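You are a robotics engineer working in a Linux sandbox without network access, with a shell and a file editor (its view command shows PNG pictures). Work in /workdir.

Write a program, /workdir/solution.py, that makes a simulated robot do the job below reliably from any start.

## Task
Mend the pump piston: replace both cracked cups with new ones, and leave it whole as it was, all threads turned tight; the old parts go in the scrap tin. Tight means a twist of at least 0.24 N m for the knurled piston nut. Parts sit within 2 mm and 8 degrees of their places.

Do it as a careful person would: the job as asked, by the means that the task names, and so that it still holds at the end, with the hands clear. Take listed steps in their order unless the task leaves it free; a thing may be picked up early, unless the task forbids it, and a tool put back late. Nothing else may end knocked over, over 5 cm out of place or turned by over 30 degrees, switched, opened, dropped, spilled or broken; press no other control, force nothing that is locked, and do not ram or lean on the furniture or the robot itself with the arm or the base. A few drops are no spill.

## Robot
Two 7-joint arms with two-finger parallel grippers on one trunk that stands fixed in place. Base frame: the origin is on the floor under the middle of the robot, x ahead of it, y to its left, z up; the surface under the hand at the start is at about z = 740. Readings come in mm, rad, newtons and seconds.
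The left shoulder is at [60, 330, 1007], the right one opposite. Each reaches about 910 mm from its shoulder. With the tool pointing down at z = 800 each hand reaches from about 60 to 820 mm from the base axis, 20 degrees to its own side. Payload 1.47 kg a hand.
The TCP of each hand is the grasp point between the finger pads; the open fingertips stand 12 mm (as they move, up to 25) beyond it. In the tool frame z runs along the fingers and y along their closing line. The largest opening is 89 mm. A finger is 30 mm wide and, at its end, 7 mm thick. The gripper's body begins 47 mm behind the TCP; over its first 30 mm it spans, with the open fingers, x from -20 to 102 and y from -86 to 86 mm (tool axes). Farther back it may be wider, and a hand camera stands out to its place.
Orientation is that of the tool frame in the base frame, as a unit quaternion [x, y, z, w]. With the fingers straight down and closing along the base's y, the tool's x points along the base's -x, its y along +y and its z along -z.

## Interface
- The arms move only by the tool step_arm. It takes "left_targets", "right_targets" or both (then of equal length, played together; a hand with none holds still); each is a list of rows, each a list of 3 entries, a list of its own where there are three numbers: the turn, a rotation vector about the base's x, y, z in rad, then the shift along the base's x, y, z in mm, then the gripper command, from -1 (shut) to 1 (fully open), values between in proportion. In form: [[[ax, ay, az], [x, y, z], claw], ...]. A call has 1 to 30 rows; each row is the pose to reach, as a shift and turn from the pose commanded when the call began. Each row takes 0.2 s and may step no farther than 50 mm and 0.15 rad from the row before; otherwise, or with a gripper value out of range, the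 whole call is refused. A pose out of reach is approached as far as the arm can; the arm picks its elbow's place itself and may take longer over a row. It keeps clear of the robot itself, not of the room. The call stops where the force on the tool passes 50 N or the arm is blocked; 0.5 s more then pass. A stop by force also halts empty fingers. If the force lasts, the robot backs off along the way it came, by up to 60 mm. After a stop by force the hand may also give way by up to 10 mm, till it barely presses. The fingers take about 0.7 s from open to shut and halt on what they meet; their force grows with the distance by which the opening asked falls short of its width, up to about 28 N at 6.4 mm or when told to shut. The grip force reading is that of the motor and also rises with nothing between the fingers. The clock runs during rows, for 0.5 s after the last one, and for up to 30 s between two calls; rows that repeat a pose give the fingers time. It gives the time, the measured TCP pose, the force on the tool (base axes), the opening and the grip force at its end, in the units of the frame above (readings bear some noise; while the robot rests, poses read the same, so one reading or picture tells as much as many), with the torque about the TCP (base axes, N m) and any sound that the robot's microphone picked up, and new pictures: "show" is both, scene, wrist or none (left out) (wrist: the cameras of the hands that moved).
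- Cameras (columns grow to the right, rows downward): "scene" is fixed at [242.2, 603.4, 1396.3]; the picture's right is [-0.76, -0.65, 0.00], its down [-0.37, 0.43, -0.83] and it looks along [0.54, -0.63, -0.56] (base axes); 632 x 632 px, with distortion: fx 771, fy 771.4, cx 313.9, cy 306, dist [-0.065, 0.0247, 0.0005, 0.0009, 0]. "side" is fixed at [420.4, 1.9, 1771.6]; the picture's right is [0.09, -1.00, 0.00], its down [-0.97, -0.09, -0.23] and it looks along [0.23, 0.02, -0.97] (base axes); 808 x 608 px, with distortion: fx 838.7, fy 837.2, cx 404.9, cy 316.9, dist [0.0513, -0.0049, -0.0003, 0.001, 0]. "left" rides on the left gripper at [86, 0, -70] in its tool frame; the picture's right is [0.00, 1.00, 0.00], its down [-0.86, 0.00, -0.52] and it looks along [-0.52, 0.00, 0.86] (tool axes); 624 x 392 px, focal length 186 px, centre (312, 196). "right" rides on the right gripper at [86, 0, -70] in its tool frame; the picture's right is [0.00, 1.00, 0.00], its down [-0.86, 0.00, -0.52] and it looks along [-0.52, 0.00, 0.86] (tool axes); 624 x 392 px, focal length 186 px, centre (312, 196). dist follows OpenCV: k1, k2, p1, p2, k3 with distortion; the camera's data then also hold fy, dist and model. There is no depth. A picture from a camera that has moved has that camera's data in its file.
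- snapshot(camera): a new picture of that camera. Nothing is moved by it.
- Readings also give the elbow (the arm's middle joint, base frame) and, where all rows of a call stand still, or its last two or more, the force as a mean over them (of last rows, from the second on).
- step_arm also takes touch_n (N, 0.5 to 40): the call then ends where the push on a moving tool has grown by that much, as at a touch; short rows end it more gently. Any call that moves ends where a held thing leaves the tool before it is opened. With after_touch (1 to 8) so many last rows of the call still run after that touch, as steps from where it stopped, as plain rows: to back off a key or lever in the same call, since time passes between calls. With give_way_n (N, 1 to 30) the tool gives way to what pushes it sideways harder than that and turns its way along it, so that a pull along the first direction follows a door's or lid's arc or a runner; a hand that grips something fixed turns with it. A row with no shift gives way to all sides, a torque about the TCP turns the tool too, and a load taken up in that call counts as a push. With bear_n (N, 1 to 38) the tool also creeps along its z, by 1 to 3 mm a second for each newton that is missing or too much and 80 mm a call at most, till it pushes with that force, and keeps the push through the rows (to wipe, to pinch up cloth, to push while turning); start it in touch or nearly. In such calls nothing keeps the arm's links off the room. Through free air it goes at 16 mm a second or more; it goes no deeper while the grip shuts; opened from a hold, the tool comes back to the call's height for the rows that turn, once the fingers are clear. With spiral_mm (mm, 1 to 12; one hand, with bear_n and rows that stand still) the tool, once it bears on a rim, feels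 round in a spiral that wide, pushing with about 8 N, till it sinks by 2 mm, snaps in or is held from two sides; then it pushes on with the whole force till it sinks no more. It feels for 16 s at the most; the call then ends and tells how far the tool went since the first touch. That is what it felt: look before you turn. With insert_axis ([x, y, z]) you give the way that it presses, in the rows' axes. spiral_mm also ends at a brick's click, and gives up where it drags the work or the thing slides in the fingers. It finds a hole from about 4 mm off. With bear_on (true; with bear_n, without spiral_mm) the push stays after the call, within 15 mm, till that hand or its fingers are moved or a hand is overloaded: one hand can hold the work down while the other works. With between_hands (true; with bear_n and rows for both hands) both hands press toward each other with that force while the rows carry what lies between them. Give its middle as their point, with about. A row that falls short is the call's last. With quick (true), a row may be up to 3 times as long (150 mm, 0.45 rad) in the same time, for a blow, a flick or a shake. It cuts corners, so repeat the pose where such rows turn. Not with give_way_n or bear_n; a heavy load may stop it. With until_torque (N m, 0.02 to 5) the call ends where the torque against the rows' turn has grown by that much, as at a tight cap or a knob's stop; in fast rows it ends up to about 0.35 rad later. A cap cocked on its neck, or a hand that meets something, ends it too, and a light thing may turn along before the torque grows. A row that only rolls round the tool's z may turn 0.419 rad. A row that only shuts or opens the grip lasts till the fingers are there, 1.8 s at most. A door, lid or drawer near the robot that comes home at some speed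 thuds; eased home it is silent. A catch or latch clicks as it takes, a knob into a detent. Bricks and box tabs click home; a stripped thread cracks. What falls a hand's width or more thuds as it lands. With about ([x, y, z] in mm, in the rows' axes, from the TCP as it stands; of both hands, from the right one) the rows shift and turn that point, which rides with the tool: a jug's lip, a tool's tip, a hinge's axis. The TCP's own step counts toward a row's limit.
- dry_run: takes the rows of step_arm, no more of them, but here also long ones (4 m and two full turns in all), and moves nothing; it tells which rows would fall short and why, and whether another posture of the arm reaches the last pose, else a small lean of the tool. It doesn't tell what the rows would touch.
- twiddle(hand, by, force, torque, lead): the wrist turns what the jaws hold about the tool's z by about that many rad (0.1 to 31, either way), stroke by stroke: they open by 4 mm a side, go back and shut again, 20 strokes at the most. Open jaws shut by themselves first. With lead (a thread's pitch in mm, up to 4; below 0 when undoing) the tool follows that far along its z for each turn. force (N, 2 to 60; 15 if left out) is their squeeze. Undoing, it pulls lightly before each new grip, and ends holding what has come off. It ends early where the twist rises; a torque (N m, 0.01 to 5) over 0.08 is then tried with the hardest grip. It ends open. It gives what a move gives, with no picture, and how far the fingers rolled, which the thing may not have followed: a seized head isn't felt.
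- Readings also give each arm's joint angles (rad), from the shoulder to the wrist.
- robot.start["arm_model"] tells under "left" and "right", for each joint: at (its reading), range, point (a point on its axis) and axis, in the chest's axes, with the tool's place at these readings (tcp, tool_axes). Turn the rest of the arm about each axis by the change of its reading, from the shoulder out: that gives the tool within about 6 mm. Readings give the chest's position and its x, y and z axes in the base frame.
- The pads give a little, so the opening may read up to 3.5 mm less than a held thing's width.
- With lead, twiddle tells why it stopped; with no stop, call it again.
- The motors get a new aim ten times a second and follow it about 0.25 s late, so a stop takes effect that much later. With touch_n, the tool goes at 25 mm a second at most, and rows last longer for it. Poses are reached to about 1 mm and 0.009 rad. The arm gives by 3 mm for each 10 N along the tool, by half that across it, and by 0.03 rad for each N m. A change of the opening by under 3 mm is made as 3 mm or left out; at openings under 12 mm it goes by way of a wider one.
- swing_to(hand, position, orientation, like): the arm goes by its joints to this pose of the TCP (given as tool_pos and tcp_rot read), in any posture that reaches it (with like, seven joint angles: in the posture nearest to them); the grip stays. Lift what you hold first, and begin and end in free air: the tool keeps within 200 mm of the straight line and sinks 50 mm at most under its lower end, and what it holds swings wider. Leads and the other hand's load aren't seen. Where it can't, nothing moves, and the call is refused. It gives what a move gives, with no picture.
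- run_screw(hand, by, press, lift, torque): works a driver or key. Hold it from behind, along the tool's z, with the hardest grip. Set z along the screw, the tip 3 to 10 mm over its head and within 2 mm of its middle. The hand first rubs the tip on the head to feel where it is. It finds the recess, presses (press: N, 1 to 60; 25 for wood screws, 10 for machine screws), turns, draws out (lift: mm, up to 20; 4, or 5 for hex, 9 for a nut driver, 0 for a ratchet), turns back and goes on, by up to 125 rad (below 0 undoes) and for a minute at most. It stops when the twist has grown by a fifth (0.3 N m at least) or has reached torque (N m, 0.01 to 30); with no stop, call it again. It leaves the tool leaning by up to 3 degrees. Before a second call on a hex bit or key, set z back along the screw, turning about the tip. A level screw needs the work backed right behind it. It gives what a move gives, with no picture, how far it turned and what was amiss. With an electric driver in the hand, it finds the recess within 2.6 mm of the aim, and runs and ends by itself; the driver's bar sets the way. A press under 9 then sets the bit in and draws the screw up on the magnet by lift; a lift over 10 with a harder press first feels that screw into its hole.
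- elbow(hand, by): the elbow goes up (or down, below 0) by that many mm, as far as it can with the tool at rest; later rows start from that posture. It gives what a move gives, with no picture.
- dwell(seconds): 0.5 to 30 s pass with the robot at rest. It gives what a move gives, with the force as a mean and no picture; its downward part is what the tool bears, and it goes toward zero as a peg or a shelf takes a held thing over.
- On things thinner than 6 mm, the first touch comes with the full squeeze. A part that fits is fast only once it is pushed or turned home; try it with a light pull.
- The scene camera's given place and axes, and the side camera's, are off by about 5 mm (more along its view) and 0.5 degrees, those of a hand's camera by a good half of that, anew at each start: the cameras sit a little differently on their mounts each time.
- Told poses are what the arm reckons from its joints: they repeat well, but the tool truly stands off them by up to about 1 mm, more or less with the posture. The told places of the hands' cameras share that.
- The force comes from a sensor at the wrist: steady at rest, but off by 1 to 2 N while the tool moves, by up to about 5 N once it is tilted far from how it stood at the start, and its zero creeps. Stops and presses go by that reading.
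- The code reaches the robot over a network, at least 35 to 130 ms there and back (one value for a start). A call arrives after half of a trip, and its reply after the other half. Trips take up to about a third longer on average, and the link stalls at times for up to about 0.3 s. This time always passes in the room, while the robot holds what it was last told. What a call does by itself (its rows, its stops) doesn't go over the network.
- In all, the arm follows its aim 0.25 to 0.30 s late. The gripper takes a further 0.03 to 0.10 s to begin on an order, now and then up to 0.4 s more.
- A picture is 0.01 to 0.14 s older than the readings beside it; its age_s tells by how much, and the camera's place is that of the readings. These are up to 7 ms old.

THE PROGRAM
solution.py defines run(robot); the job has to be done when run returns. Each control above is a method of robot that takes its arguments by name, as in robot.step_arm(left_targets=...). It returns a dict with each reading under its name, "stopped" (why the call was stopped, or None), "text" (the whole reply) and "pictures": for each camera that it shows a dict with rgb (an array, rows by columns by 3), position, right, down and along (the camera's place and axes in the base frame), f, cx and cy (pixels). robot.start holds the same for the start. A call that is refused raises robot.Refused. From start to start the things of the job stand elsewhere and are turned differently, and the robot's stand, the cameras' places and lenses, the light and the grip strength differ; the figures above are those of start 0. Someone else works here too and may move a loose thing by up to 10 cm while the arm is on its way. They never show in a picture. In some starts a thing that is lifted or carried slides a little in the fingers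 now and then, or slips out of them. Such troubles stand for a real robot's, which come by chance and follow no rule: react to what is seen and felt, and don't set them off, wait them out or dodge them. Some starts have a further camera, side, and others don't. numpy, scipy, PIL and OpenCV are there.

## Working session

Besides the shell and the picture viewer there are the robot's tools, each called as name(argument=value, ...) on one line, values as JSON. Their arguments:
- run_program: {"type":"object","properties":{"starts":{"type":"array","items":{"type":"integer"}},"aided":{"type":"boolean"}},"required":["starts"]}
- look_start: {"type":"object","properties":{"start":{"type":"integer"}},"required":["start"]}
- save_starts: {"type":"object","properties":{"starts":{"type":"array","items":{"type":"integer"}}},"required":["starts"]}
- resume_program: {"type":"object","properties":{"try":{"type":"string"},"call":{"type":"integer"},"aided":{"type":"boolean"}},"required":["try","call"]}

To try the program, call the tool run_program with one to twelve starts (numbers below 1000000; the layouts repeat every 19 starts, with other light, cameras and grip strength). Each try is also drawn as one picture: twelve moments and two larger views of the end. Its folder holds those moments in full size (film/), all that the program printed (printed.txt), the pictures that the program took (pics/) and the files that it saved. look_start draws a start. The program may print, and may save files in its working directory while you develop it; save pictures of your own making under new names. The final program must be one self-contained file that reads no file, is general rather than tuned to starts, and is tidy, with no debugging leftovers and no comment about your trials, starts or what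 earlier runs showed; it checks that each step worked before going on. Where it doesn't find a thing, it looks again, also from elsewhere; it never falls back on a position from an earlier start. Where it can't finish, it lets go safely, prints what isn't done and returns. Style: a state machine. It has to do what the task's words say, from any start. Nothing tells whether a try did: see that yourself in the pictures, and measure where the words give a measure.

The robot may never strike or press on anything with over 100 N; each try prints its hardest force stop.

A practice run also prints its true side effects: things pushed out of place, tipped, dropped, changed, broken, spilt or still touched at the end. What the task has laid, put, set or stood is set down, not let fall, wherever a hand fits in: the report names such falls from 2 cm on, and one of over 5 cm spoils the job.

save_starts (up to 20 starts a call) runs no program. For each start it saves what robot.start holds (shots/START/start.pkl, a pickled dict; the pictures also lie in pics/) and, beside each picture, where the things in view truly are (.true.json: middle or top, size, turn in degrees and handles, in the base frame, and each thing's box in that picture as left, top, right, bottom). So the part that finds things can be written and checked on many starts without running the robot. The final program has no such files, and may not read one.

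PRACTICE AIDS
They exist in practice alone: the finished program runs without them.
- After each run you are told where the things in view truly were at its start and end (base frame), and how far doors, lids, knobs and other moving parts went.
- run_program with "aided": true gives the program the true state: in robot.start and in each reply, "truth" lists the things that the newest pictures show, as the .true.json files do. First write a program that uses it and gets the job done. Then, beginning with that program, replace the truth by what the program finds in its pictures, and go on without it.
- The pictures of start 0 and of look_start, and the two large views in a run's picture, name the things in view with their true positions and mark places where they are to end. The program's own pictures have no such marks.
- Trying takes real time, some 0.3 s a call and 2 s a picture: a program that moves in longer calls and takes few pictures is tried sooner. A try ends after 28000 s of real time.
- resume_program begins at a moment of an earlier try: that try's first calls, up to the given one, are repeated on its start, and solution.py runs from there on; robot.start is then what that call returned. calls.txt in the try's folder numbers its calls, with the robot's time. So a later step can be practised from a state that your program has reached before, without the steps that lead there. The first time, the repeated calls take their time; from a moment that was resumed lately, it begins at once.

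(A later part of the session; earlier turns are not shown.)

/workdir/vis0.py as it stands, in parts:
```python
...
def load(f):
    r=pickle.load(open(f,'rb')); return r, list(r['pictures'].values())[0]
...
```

```bash
cd /workdir; ls; cat base.py; cat vis0.py; cat solution.py; ls runs/007_start0; nproc; free -g
```

```text
base.py
fix2.npy
g1.py
mont.py
pics
runs
shots
solution.py
start0
summ.py
tile.py
unp.py
vis0.py
import numpy as np, cv2, pickle
from scipy.spatial.transform import Rotation as Rot
R0=np.diag([-1.,1,-1]); Z=np.array([0,0,1.])
def ori(yaw,tilt=0.):
    return Rot.from_euler('z',yaw,degrees=True).as_matrix()@Rot.from_euler('y',-tilt,degrees=True).as_matrix()@R0
class Arm:
    def __init__(s,robot,h):
        s.r=robot; s.h=h; s.last=robot.start; s.claw=1.; s.sync()
    def sync(s): s.cp,s.cR=s.pos(),s.rot()
    def pos(s): return np.array(s.last[s.h+'_tool_pos'],float)
    def rot(s): return Rot.from_quat(s.last[s.h+'_tcp_rot']).as_matrix()
    def gap(s): return s.last[s.h+'_finger_gap']
    def note(s,r,tag=''):
        s.last=r; h=s.h
        e=s.pos()-s.cp; er=Rot.from_matrix(s.rot()@s.cR.T).as_rotvec()*1000
        print(f"{tag:7s} t={r['clock']:.1f} p={r[h+'_tool_pos']} e={np.round(e,1).tolist()} er={np.round(er).astype(int).tolist()} F={r[h+'_ft_force']} T={r[h+'_ft_torque']} gap={r[h+'_finger_gap']} gf={r[h+'_grip_force']} j7={r[h+'_joint angles'][6]} el={r[h+'_elbow'][2]} {(r['stopped'] or '')[:120]}")
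        ex=[l for l in r['text'].split('\n') if not l.startswith(('left_','right_','clock','chest','stop')) and 'joints allow' not in l]
        if ex: print('      ',ex)
        return r
    def go(s,p=None,R=None,claw=None,step=40,hold=0,tag='',**kw):
        d=np.zeros(3) if p is None else np.array(p,float)-s.cp
        w=np.zeros(3) if R is None else Rot.from_matrix(R@s.cR.T).as_rotvec()
        return s.by(d,w,claw,step,hold,tag,**kw)
    def by(s,d,w=(0,0,0),claw=None,step=40,hold=0,tag='',astep=0.14,**kw):
        d=np.array(d,float); w=np.array(w,float)
        if claw is not None: s.claw=claw
        n=int(max(1,np.ceil(np.linalg.norm(d)/step),np.ceil(np.linalg.norm(w)/astep)))
        rows=[[list(map(float,w*k/n)),list(map(float,d*k/n)),float(s.claw)] for k in list(range(1,n+1))+[n]*hold]
        r=s.r.step_arm(**{s.h+'_targets':rows},**kw)
        s.cp=s.cp+d; s.cR=Rot.from_rotvec(w).as_matrix()@s.cR
        s.note(r,tag)
        if r['stopped'] or 'bear_n' in kw or 'give_way_n' in kw: s.sync()
        return r
    def tw(s,**kw):
        r=s.note(s.r.twiddle(hand=s.h,**kw),'twid'); s.sync(); return r
    def snap(s,name,cam=None):
        cam=cam or s.h
        r=s.r.snapshot(camera=cam); r['last']={k:v for k,v in s.last.items() if k not in('pictures','truth')}
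        pickle.dump(r,open(name+'.pkl','wb'))
        return r
def things(r): return r['truth']
def tip(g):
    y=35.465-(88.9-g)/2
    return 12+np.sqrt(55**2-y*y)-42.04
def cl(g): return float(np.clip(g/44.45-1,-1,1))
def tru(r,*names):
    out=[]
    for t in things(r):
        if any(n in t['name'] for n in names): print('   TRUE',t['name'],t.get('centre'),t.get('yaw'),t.get('tilt'),t.get('foot_top_z')); out.append(t)
    return out
import numpy as np, cv2, pickle, json
from scipy.spatial.transform import Rotation as Rot
from scipy.optimize import least_squares
class Cam:
    def __init__(s,p,fix=np.zeros(6)):
        s.p=p; s.rgb=np.asarray(p['rgb'])
        M=np.array([p['right'],p['down'],p['along']],float)
        u,_,vt=np.linalg.svd(M); M=u@vt
        s.C=np.array(p['position'],float)+M.T@fix[:3]; s.M=Rot.from_rotvec(fix[3:]).as_matrix()@M
        s.f=np.array([p['f'],p.get('fy',p['f'])]); s.c=np.array([p['cx'],p['cy']])-0.5; s.d=p.get('dist')
    def proj(s,P):
        q=(P-s.C)@s.M.T; x=q[...,:2]/np.maximum(q[...,2:],1e-3)
        if s.d is not None:
            k1,k2,p1,p2,k3=s.d; r2=(x**2).sum(-1,keepdims=True); a,b=x[...,:1],x[...,1:]
            x=x*(1+k1*r2+k2*r2**2)+np.concatenate([2*p1*a*b+p2*(r2+2*a*a),p1*(r2+2*b*b)+2*p2*a*b],-1)
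        return x*s.f+s.c
    def ray(s,uv):
        x=(np.asarray(uv,float)-s.c)/s.f
        return np.concatenate([x,np.ones_like(x[...,:1])],-1)@s.M
def load(f):
    r=pickle.load(open(f,'rb')); return r, list(r['pictures'].values())[0]
def circ(c,r,z,n=72):
    t=np.arange(n)*2*np.pi/n
    return np.stack([c[0]+r*np.cos(t),c[1]+r*np.sin(t),np.full(n,z)],-1)
def overlay(cam,pts,centre,half=60,sc=6,gain=1.6):
    u=np.round(cam.proj(np.array(centre,float))).astype(int)
    im=cv2.copyMakeBorder(cam.rgb,200,200,200,200,0)[u[1]-half+200:u[1]+half+200,u[0]-half+200:u[0]+half+200]
    im=cv2.resize(np.clip(im*gain,0,255).astype(np.uint8),None,fx=sc,fy=sc,interpolation=cv2.INTER_CUBIC)[...,::-1].copy()
    for P in pts:
        for q in (cam.proj(P)-u+half+0.5)*sc-0.5: cv2.circle(im,tuple(np.round(q).astype(int)),1,(255,255,0),-1)
    return im
def sheet(ims,cols,out):
    ims=list(ims)
    while len(ims)%cols: ims.append(ims[0]*0)
    cv2.imwrite(out,np.vstack([np.hstack(ims[i:i+cols]) for i in range(0,len(ims),cols)]))
import numpy as np, cv2, pickle
from scipy.spatial.transform import Rotation as Rot
R0=np.diag([-1.,1,-1]); Z=np.array([0,0,1.])
def ori(yaw,tilt=0.):
    return Rot.from_euler('z',yaw,degrees=True).as_matrix()@Rot.from_euler('y',-tilt,degrees=True).as_matrix()@R0
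class Arm:
    def __init__(s,robot,h):
        s.r=robot; s.h=h; s.last=robot.start; s.claw=1.; s.sync()
    def sync(s): s.cp,s.cR=s.pos(),s.rot()
    def pos(s): return np.array(s.last[s.h+'_tool_pos'],float)
    def rot(s): return Rot.from_quat(s.last[s.h+'_tcp_rot']).as_matrix()
    def gap(s): return s.last[s.h+'_finger_gap']
    def note(s,r,tag=''):
        s.last=r; h=s.h
        e=s.pos()-s.cp; er=Rot.from_matrix(s.rot()@s.cR.T).as_rotvec()*1000
        print(f"{tag:7s} t={r['clock']:.1f} p={r[h+'_tool_pos']} e={np.round(e,1).tolist()} er={np.round(er).astype(int).tolist()} F={r[h+'_ft_force']} T={r[h+'_ft_torque']} gap={r[h+'_finger_gap']} gf={r[h+'_grip_force']} j7={r[h+'_joint angles'][6]} el={r[h+'_elbow'][2]} {(r['stopped'] or '')[:120]}")
        ex=[l for l in r['text'].split('\n') if not l.startswith(('left_','right_','clock','chest','stop')) and 'joints allow' not in l]
        if ex: print('      ',ex)
        return r
    def go(s,p=None,R=None,claw=None,step=40,hold=0,tag='',**kw):
        d=np.zeros(3) if p is None else np.array(p,float)-s.cp
        w=np.zeros(3) if R is None else Rot.from_matrix(R@s.cR.T).as_rotvec()
        return s.by(d,w,claw,step,hold,tag,**kw)
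    def by(s,d,w=(0,0,0),claw=None,step=40,hold=0,tag='',astep=0.14,**kw):
        d=np.array(d,float); w=np.array(w,float)
        if claw is not None: s.claw=claw
        n=int(max(1,np.ceil(np.linalg.norm(d)/step),np.ceil(np.linalg.norm(w)/astep)))
        rows=[[list(map(float,w*k/n)),list(map(float,d*k/n)),float(s.claw)] for k in list(range(1,n+1))+[n]*hold]
        r=s.r.step_arm(**{s.h+'_targets':rows},**kw)
        s.cp=s.cp+d; s.cR=Rot.from_rotvec(w).as_matrix()@s.cR
        s.note(r,tag)
        if r['stopped'] or 'bear_n' in kw or 'give_way_n' in kw: s.sync()
        return r
    def tw(s,**kw):
        r=s.note(s.r.twiddle(hand=s.h,**kw),'twid'); s.sync(); return r
    def snap(s,name,cam=None):
        cam=cam or s.h
        r=s.r.snapshot(camera=cam); r['last']={k:v for k,v in s.last.items() if k not in('pictures','truth')}
        pickle.dump(r,open(name+'.pkl','wb'))
        return r
def things(r): return r['truth']
def tip(g):
    y=35.465-(88.9-g)/2
    return 12+np.sqrt(55**2-y*y)-42.04
def cl(g): return float(np.clip(g/44.45-1,-1,1))
def tru(r,*names):
    out=[]
    for t in things(r):
        if any(n in t['name'] for n in names): print('   TRUE',t['name'],t.get('centre'),t.get('yaw'),t.get('tilt'),t.get('foot_top_z')); out.append(t)
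    return out
def run(robot):
    import contextlib,io
    T=things(robot.start)
    P=np.array([*[t for t in T if 'nut' in t['name']][0]['centre'][:2],0.])
    arms={h:Arm(robot,h) for h in('left','right')}
    h='left' if P[1]>0 else 'right'; sg=1 if h=='left' else -1
    a=arms[h]
    with contextlib.redirect_stdout(io.StringIO()):
        for k,b in arms.items():
            s=1 if k=='left' else -1
            b.go([300,s*330,900],ori(s*20),hold=2); b.snap(f'f_{k}_89')
            b.by([0,0,0],claw=cl(40)); b.snap(f'f_{k}_40')
            b.by([0,0,0],claw=1); b.go([300,s*330,1000],ori(s*20))
        a.go(P*[.75,1,1]+Z*1000,ori(0),hold=2); a.snap('survey'); a.snap('scene','scene')
        az=np.degrees(np.arctan2(P[1]-sg*330,P[0]-60))
        a.go(P+Z*945,ori(az+sg*30),hold=2); a.snap('p0')
        for i,y in enumerate((30,120,210,300)):
            a.go(P+Z*905,ori(az+sg*y),hold=2); a.snap(f'p{i+1}')
        a.go(P+Z*945,ori(az+sg*210),hold=2); a.snap('p5')
        a.go(P+Z*945,ori(az+sg*120))
        a.go(P+Z*895,ori(az+sg*30),hold=2); a.snap('p6')
    a.by([0,0,0],claw=-1,tag='grip',hold=2); a.snap('p7')
    a.by([0,0,0],claw=1,tag='open'); a.go(P+Z*945)
    cups=[np.array(t['centre'][:2]) for t in T if 'new' in t['name']]
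    best=min(((np.hypot(c[0]-60,c[1]-s*330),k,tuple(c)) for c in cups for k,s in(('left',1),('right',-1))))
    if best[0]<700:
        a.go([300,sg*330,1000],ori(sg*20))
        b=arms[best[1]]; s=1 if best[1]=='left' else -1; c=np.array([*best[2],0])
        az=np.degrees(np.arctan2(c[1]-s*330,c[0]-60)); Y=ori(az+s*20)
        b.go(c+Z*950,Y); b.go(c+Z*795,Y,hold=2); b.snap('c0'); b.snap('c0s','scene'); b.go(c+Z*766,Y,claw=cl(60),hold=1)
        for g in (54,50.5,47,43.5):
            b.by([0,0,0],claw=cl(g),tag=f'g{g}'); b.snap(f'cg{g}')
        b.by([0,0,0],claw=1); b.go(c+Z*950,Y)
c0.pkl
c0s.pkl
calls.txt
cg43.5.pkl
cg47.pkl
cg50.5.pkl
cg54.pkl
f_left_40.pkl
f_left_89.pkl
f_right_40.pkl
f_right_89.pkl
film
film.png
p0.pkl
p1.pkl
p2.pkl
p3.pkl
p4.pkl
p5.pkl
p6.pkl
p7.pkl
pics
printed.txt
scene.pkl
solution.py
survey.pkl
2
               total        used        free      shared  buff/cache   available
Mem:               3           0           3           0           0           3
Swap:              0           0           0
```

```bash
cd /workdir; cat g1.py; cat tile.py; cat unp.py; cat summ.py; cat shots/0/pics/*scene*.true.json 2>/dev/null | head -100; ls shots/0 shots/0/pics
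```

```text
from vis0 import *
import scipy.ndimage as ni
# calibrate start 2's right camera on the rod-end ring and the bolts
obs=[]
for n in ['a0','a1','a4','a5','a6']:
    r,p=load(f'runs/002_start2/{n}.pkl'); cam=Cam(p)
    g=cam.rgb.astype(float).mean(2); g=np.log(g+10)
    best=None
    for dx in np.arange(-8,8,.2):
        D=np.array([[dx,dy,0] for dy in np.arange(-8,8,.2)])[:,None]
        v=[ni.map_coordinates(g,cam.proj(circ([600,-10],rr,883.7,36)+D).transpose(2,0,1)[::-1],order=1).mean(1) for rr in (3.8,5.7,8)]
        s=v[0]+v[2]-2*v[1]; k=s.argmax()
        if best is None or s[k]>best[0]: best=(s[k],D[k,0])
    print(n,best); obs.append((p,np.array([600,-10,883.7]),cam.proj(np.array([600,-10,883.7])+best[1])))
def res(x): return np.concatenate([Cam(p,x[:6]).proj(P+[x[6],x[7],0])-u for p,P,u in obs]+[x[:3]/3*.3,x[3:6]/.005*.3,x[6:]/1*.3])
s=least_squares(res,np.zeros(8)); print(s.x,np.round(s.fun,2)); fix=s.x[:6]; np.save('fix2.npy',fix)
ims=[]
def part(name,c,z,cs,d='006_start2'):
    r,p=load(f'runs/{d}/{name}.pkl'); cam=Cam(p,fix)
    ims.append(overlay(cam,[circ(c,rr,z+h,48) for rr,h in cs],[*c,z+10],half=52))
cup=[(26,15),(22.5,15),(8.5,4),(20,4),(22.5,0)]
part('a8',[477,23],740,cup,'002_start2')
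part('put_spacer0',[479.4,-270],740,[(19.3,23),(19.3,0),(8.5,23)])
part('put_follower0',[480,-190],740,[(15,23),(19.3,0),(19.3,10),(15,10),(8.5,23)])
part('put_nut0',[480,-110],740,[(18,15),(18,0),(6,15)])
part('a6',[600,-10],869,[(18,15),(18,0),(6,15),(26,-12),(26,-39)],'002_start2')
part('rod1',[600,-10],815,[(6,68.5),(8,52),(20,0),(8,0)],'004_start2')
sheet(ims,3,'/tmp/t.png')
import sys,cv2,numpy as np
# usage: tile.py out cols scale x0,y0,x1,y1 files...
out,cols,sc,box=sys.argv[1],int(sys.argv[2]),float(sys.argv[3]),sys.argv[4]
ims=[]
for f in sys.argv[5:]:
    im=cv2.imread(f)
    if box!='-':
        x0,y0,x1,y1=map(int,box.split(',')); im=im[y0:y1,x0:x1]
    im=cv2.resize(im,None,fx=sc,fy=sc,interpolation=cv2.INTER_CUBIC if sc>1 else cv2.INTER_AREA)
    cv2.putText(im,f.split('/')[-1][:-4],(4,16),0,.55,(0,255,255),1); ims.append(im)
H=max(i.shape[0] for i in ims);W=max(i.shape[1] for i in ims)
ims=[cv2.copyMakeBorder(i,0,H-i.shape[0],0,W-i.shape[1],0) for i in ims]
while len(ims)%cols: ims.append(ims[0]*0)
cv2.imwrite(out,np.vstack([np.hstack(ims[i:i+cols]) for i in range(0,len(ims),cols)]))
import sys,pickle,cv2,glob,os,numpy as np
d=sys.argv[1]; os.makedirs(d+'/u',exist_ok=True)
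for f in glob.glob(d+'/*.pkl'):
    r=pickle.load(open(f,'rb'))
    for k,p in r['pictures'].items(): cv2.imwrite(d+'/u/'+os.path.basename(f)[:-4]+'.png',np.array(p['rgb'])[...,::-1])
import json,pickle,glob,os,numpy as np
for s in range(19):
    d=pickle.load(open(f'shots/{s}/start.pkl','rb'))
    th={}
    for f in glob.glob(f'shots/{s}/pics/*.true.json'):
        for t in json.load(open(f))['things']:
            th[(t['name'],tuple(t.get('centre',t.get('top'))))]=t
    print('==',s,list(d['pictures'].keys()), d['left_tool_pos'],d['right_tool_pos'],d['chest position'], d['pictures']['scene']['position'])
    for k in sorted(th):
        t=th[k]; print('   ',k,t['size'],t['yaw'],t.get('foot_top_z'))
print(d.keys()); print(d['text']); print(d['arm_model']); print({k:v for k,v in d['pictures']['scene'].items() if k!='rgb'})
{"time_s": 0.0, "things": [{"name": "new cup", "centre": [670.0, 232.0, 747.0], "size": [52.0, 51.0, 15.0], "yaw": -161.0, "tilt": 0, "foot_top_z": [740.0, 755.0], "box": [218, 483, 268, 526]}, {"name": "piston spacer", "centre": [650.0, 40.0, 830.0], "size": [39.0, 37.0, 23.0], "yaw": -90.0, "tilt": 0, "foot_top_z": [819.0, 842.0], "box": [353, 366, 387, 382]}, {"name": "new cup", "centre": [770.0, 41.0, 747.0], "size": [52.0, 51.0, 15.0], "yaw": 67.0, "tilt": 0, "foot_top_z": [740.0, 755.0], "box": [273, 364, 313, 396]}, {"name": "piston follower", "centre": [650.0, 40.0, 857.0], "size": [39.0, 37.0, 23.0], "yaw": -90.0, "tilt": 0, "foot_top_z": [846.0, 869.0], "box": [354, 345, 388, 363]}, {"name": "knurled piston nut", "centre": [650.0, 40.0, 876.0], "size": [36.0, 36.0, 15.0], "yaw": -90.0, "tilt": 0, "foot_top_z": [869.0, 884.0], "box": [355, 322, 388, 351]}, {"name": "cracked cup", "centre": [650.0, 40.0, 822.0], "size": [52.0, 51.0, 15.0], "yaw":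 -90.0, "tilt": 0, "foot_top_z": [815.0, 830.0], "box": [347, 362, 393, 392]}, {"name": "cracked cup", "centre": [650.0, 40.0, 849.0], "size": [52.0, 51.0, 15.0], "yaw": -90.0, "tilt": 0, "foot_top_z": [842.0, 857.0], "box": [348, 340, 394, 373]}, {"name": "scrap", "top": [730.0, -190.0, 744.0], "size": [154.0, 104.0], "yaw": -90.0}]}shots/0:
pics
start.pkl

shots/0/pics:
000_left.json
000_left.png
000_left.true.json
000_right.json
000_right.png
000_right.true.json
000_scene.json
000_scene.png
000_scene.true.json
000_side.json
000_side.png
000_side.true.json
```

```bash
cd /workdir; for s in 0 1 2 5 8 12 14 18; do python unp.py runs/007_start$s; done; python tile.py /tmp/a.png 3 1 - runs/007_start{0,1,5}/u/f_left_89.png runs/007_start{0,1,5}/u/f_right_40.png runs/007_start{0,1,5}/u/survey.png; python tile.py /tmp/b.png 3 1 - runs/007_start{0,8,12}/u/p0.png runs/007_start{0,8,12}/u/p1.png runs/007_start{0,8,12}/u/p7.png
```

```text
(no output)
```

View /tmp/a.png

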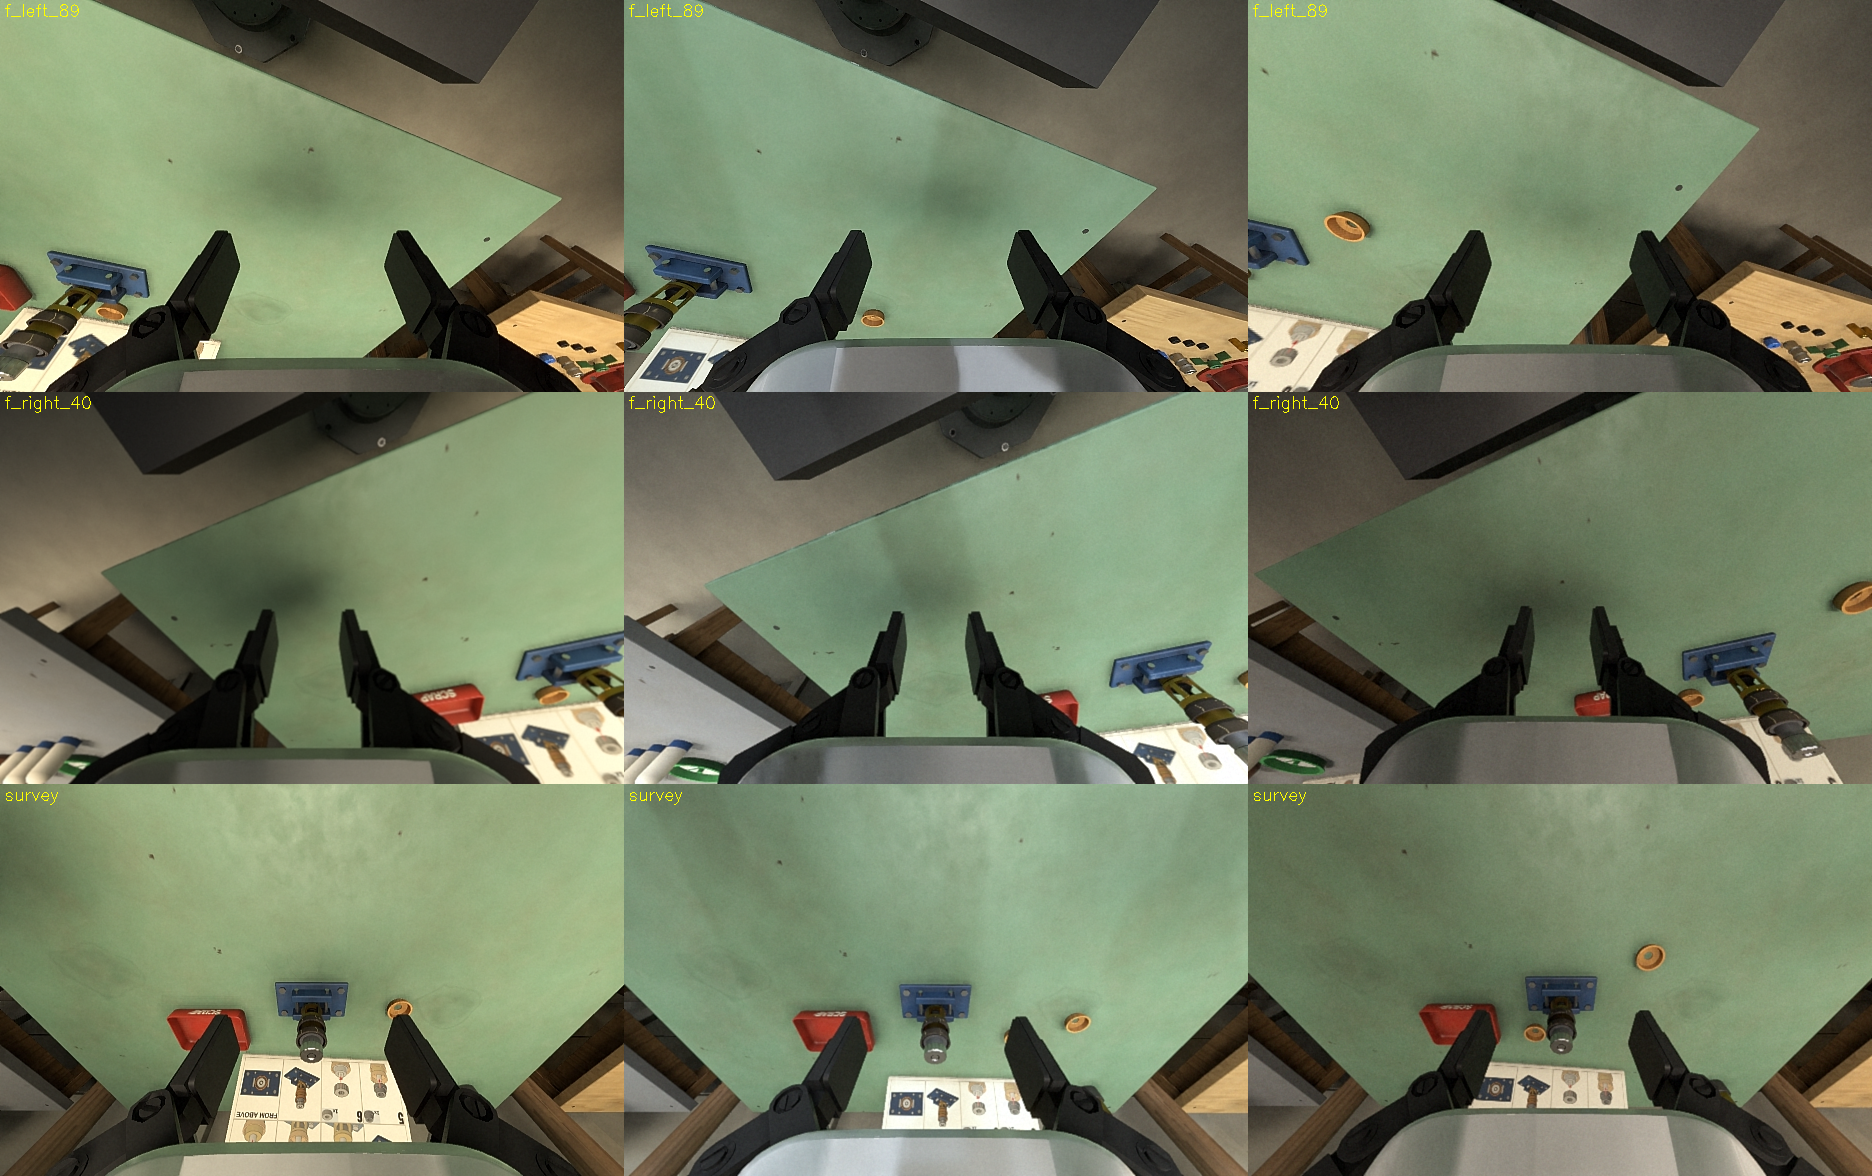

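View /tmp/b.png

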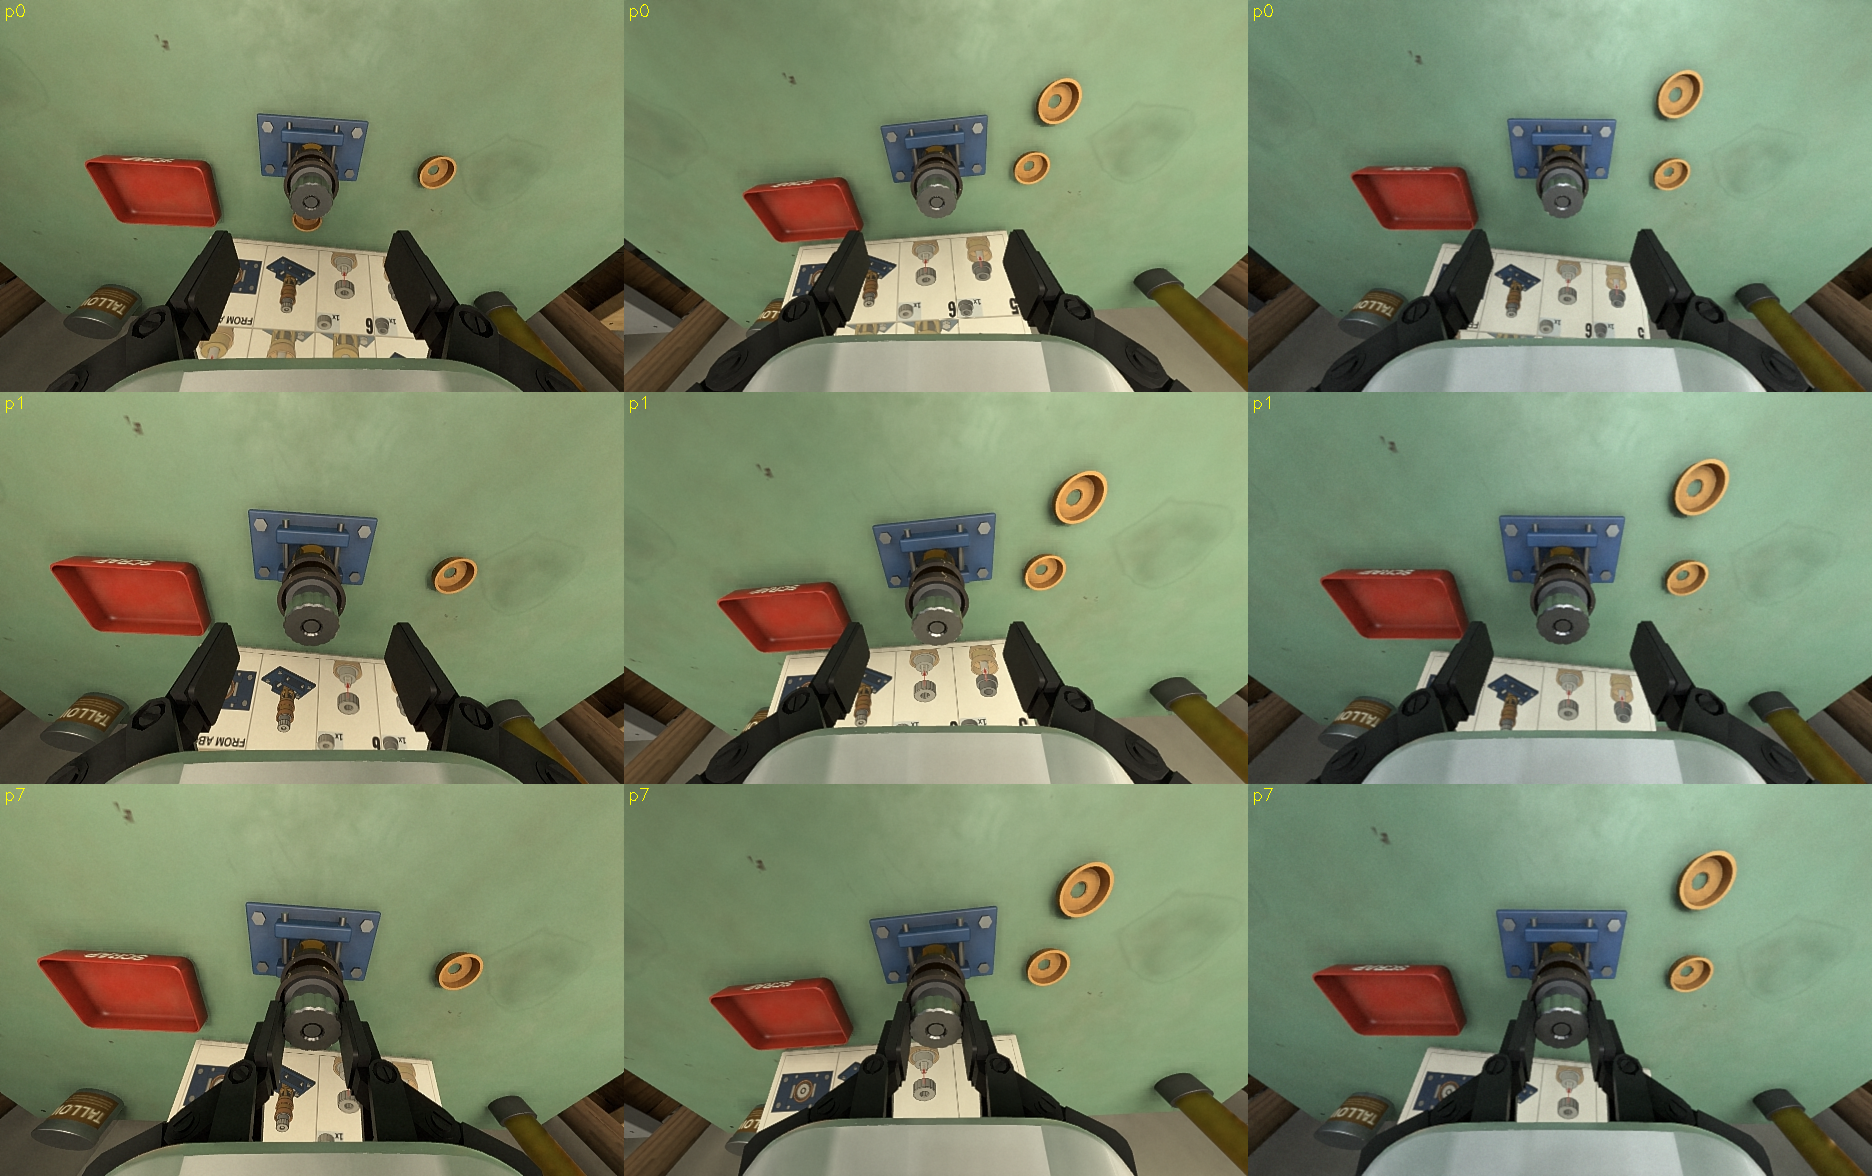

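```bash
cd /workdir; cat > lay.py <<'E'
import json,pickle,glob,numpy as np
def layout(s):
    th={}
    for f in glob.glob(f'shots/{s}/pics/*.true.json'):
        for t in json.load(open(f))['things']:
            th[(t['name'],tuple(t.get('centre',t.get('top'))))]=t
    return list(th.values())
if __name__=='__main__':
  for s in range(19):
    L=layout(s); d=pickle.load(open(f'shots/{s}/start.pkl','rb'))
    f=lambda n:[(tuple(int(v) for v in t.get('centre',t.get('top'))[:2]),)+((t['yaw'],) if n in('scrap','card','nut') else ()) for t in L if n in t['name']]
    print(s,'P',f('nut'),'cups',f('new'),'tin',f('scrap'),[(t['name'],t.get('centre'),t['size'],t['yaw']) for t in L if not any(k in t['name'] for k in('cup','piston','scrap'))],np.round(d['left_tool_pos']),np.round(d['right_tool_pos']))
E
python lay.py; python tile.py /tmp/a.png 3 1 - runs/007_start{0,1,2,5,8,12}/u/c0s.png
```

```text
0 P [((650, 40), -90.0)] cups [((670, 232),), ((770, 41),)] tin [((730, -190), -90.0)] [] [ 434.  160. 1073.] [ 373. -117. 1104.]
1 P [((650, -10), -90.0)] cups [((704, 320),), ((753, 186),)] tin [((730, -240), -90.0)] [] [ 407.  220. 1072.] [ 372. -125. 1137.]
2 P [((600, -10), -90.0)] cups [((477, 23),), ((599, 219),)] tin [((680, -240), -90.0)] [] [ 349.  177. 1130.] [ 343. -190. 1146.]
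3 P [((650, 40), -90.0)] cups [((738, -37),), ((603, 187),)] tin [((730, -190), -90.0)] [] [ 366.  139. 1102.] [ 356. -164. 1164.]
4 P [((650, -10), -90.0)] cups [((532, -3),), ((750, 133),)] tin [((730, -240), -90.0)] [] [ 358.  160. 1139.] [ 435. -257. 1109.]
5 P [((600, -110), -90.0)] cups [((713, -174),), ((509, 58),)] tin [((680, -340), -90.0)] [] [ 386.   63. 1140.] [ 336. -202. 1115.]
6 P [((650, -10), -90.0)] cups [((579, 146),), ((708, 118),)] tin [((730, -240), -90.0)] [] [ 362.  148. 1095.] [ 353. -170. 1153.]
7 P [((650, -10), -90.0)] cups [((658, 126),), ((716, 256),)] tin [((730, -240), -90.0)] [] [ 353.  169. 1160.] [ 374. -115. 1141.]
8 P [((650, -60), -90.0)] cups [((598, 103),), ((688, 84),)] tin [((730, -290), -90.0)] [] [ 360.  155. 1122.] [ 364. -144. 1085.]
9 P [((600, -10), -90.0)] cups [((525, 101),), ((683, 229),)] tin [((680, -240), -90.0)] [] [ 364.  144. 1172.] [ 374. -120. 1121.]
10 P [((650, -60), -90.0)] cups [((732, 198),), ((505, 28),)] tin [((730, -290), -90.0)] [] [ 360.  153. 1114.] [ 365. -143. 1124.]
11 P [((600, -60), -90.0)] cups [((480, -23),), ((502, 68),)] tin [((680, -290), -90.0)] [] [ 382.   84. 1145.] [ 322. -223. 1150.]
12 P [((600, -10), -90.0)] cups [((525, 136),), ((634, 161),)] tin [((680, -240), -90.0), ((680, -240), -90.0)] [] [ 360.  152. 1126.] [ 436. -153. 1068.]
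13 P [((600, -110), -90.0)] cups [((620, 132),), ((523, 46),)] tin [((680, -340), -90.0)] [] [ 370.  128. 1116.] [ 391. -247. 1108.]
14 P [((600, 90), -90.0)] cups [((692, 59),), ((446, 231),)] tin [((680, -140), -90.0), ((680, -140), -90.0)] [] [ 400.  233. 1107.] [ 384.  -75. 1070.]
15 P [((600, -110), -90.0)] cups [((418, 50),), ((755, -124),)] tin [((680, -340), -90.0)] [] [ 443.  135. 1064.] [ 357. -295. 1118.]
16 P [((650, -60), -90.0)] cups [((545, -29),), ((715, 218),)] tin [((748, 32), -73.0)] [] [ 353.  170. 1111.] [ 358. -159. 1104.]
17 P [((600, -10), -90.0)] cups [((473, 61),), ((445, 144),)] tin [((680, -240), -90.0), ((680, -240), -90.0)] [] [ 431.  169. 1075.] [ 423. -189. 1082.]
18 P [((600, 90), -90.0)] cups [((705, -2),), ((678, 268),)] tin [((680, -140), -90.0)] [] [ 385.  256. 1068.] [ 380.  -94. 1167.]
```

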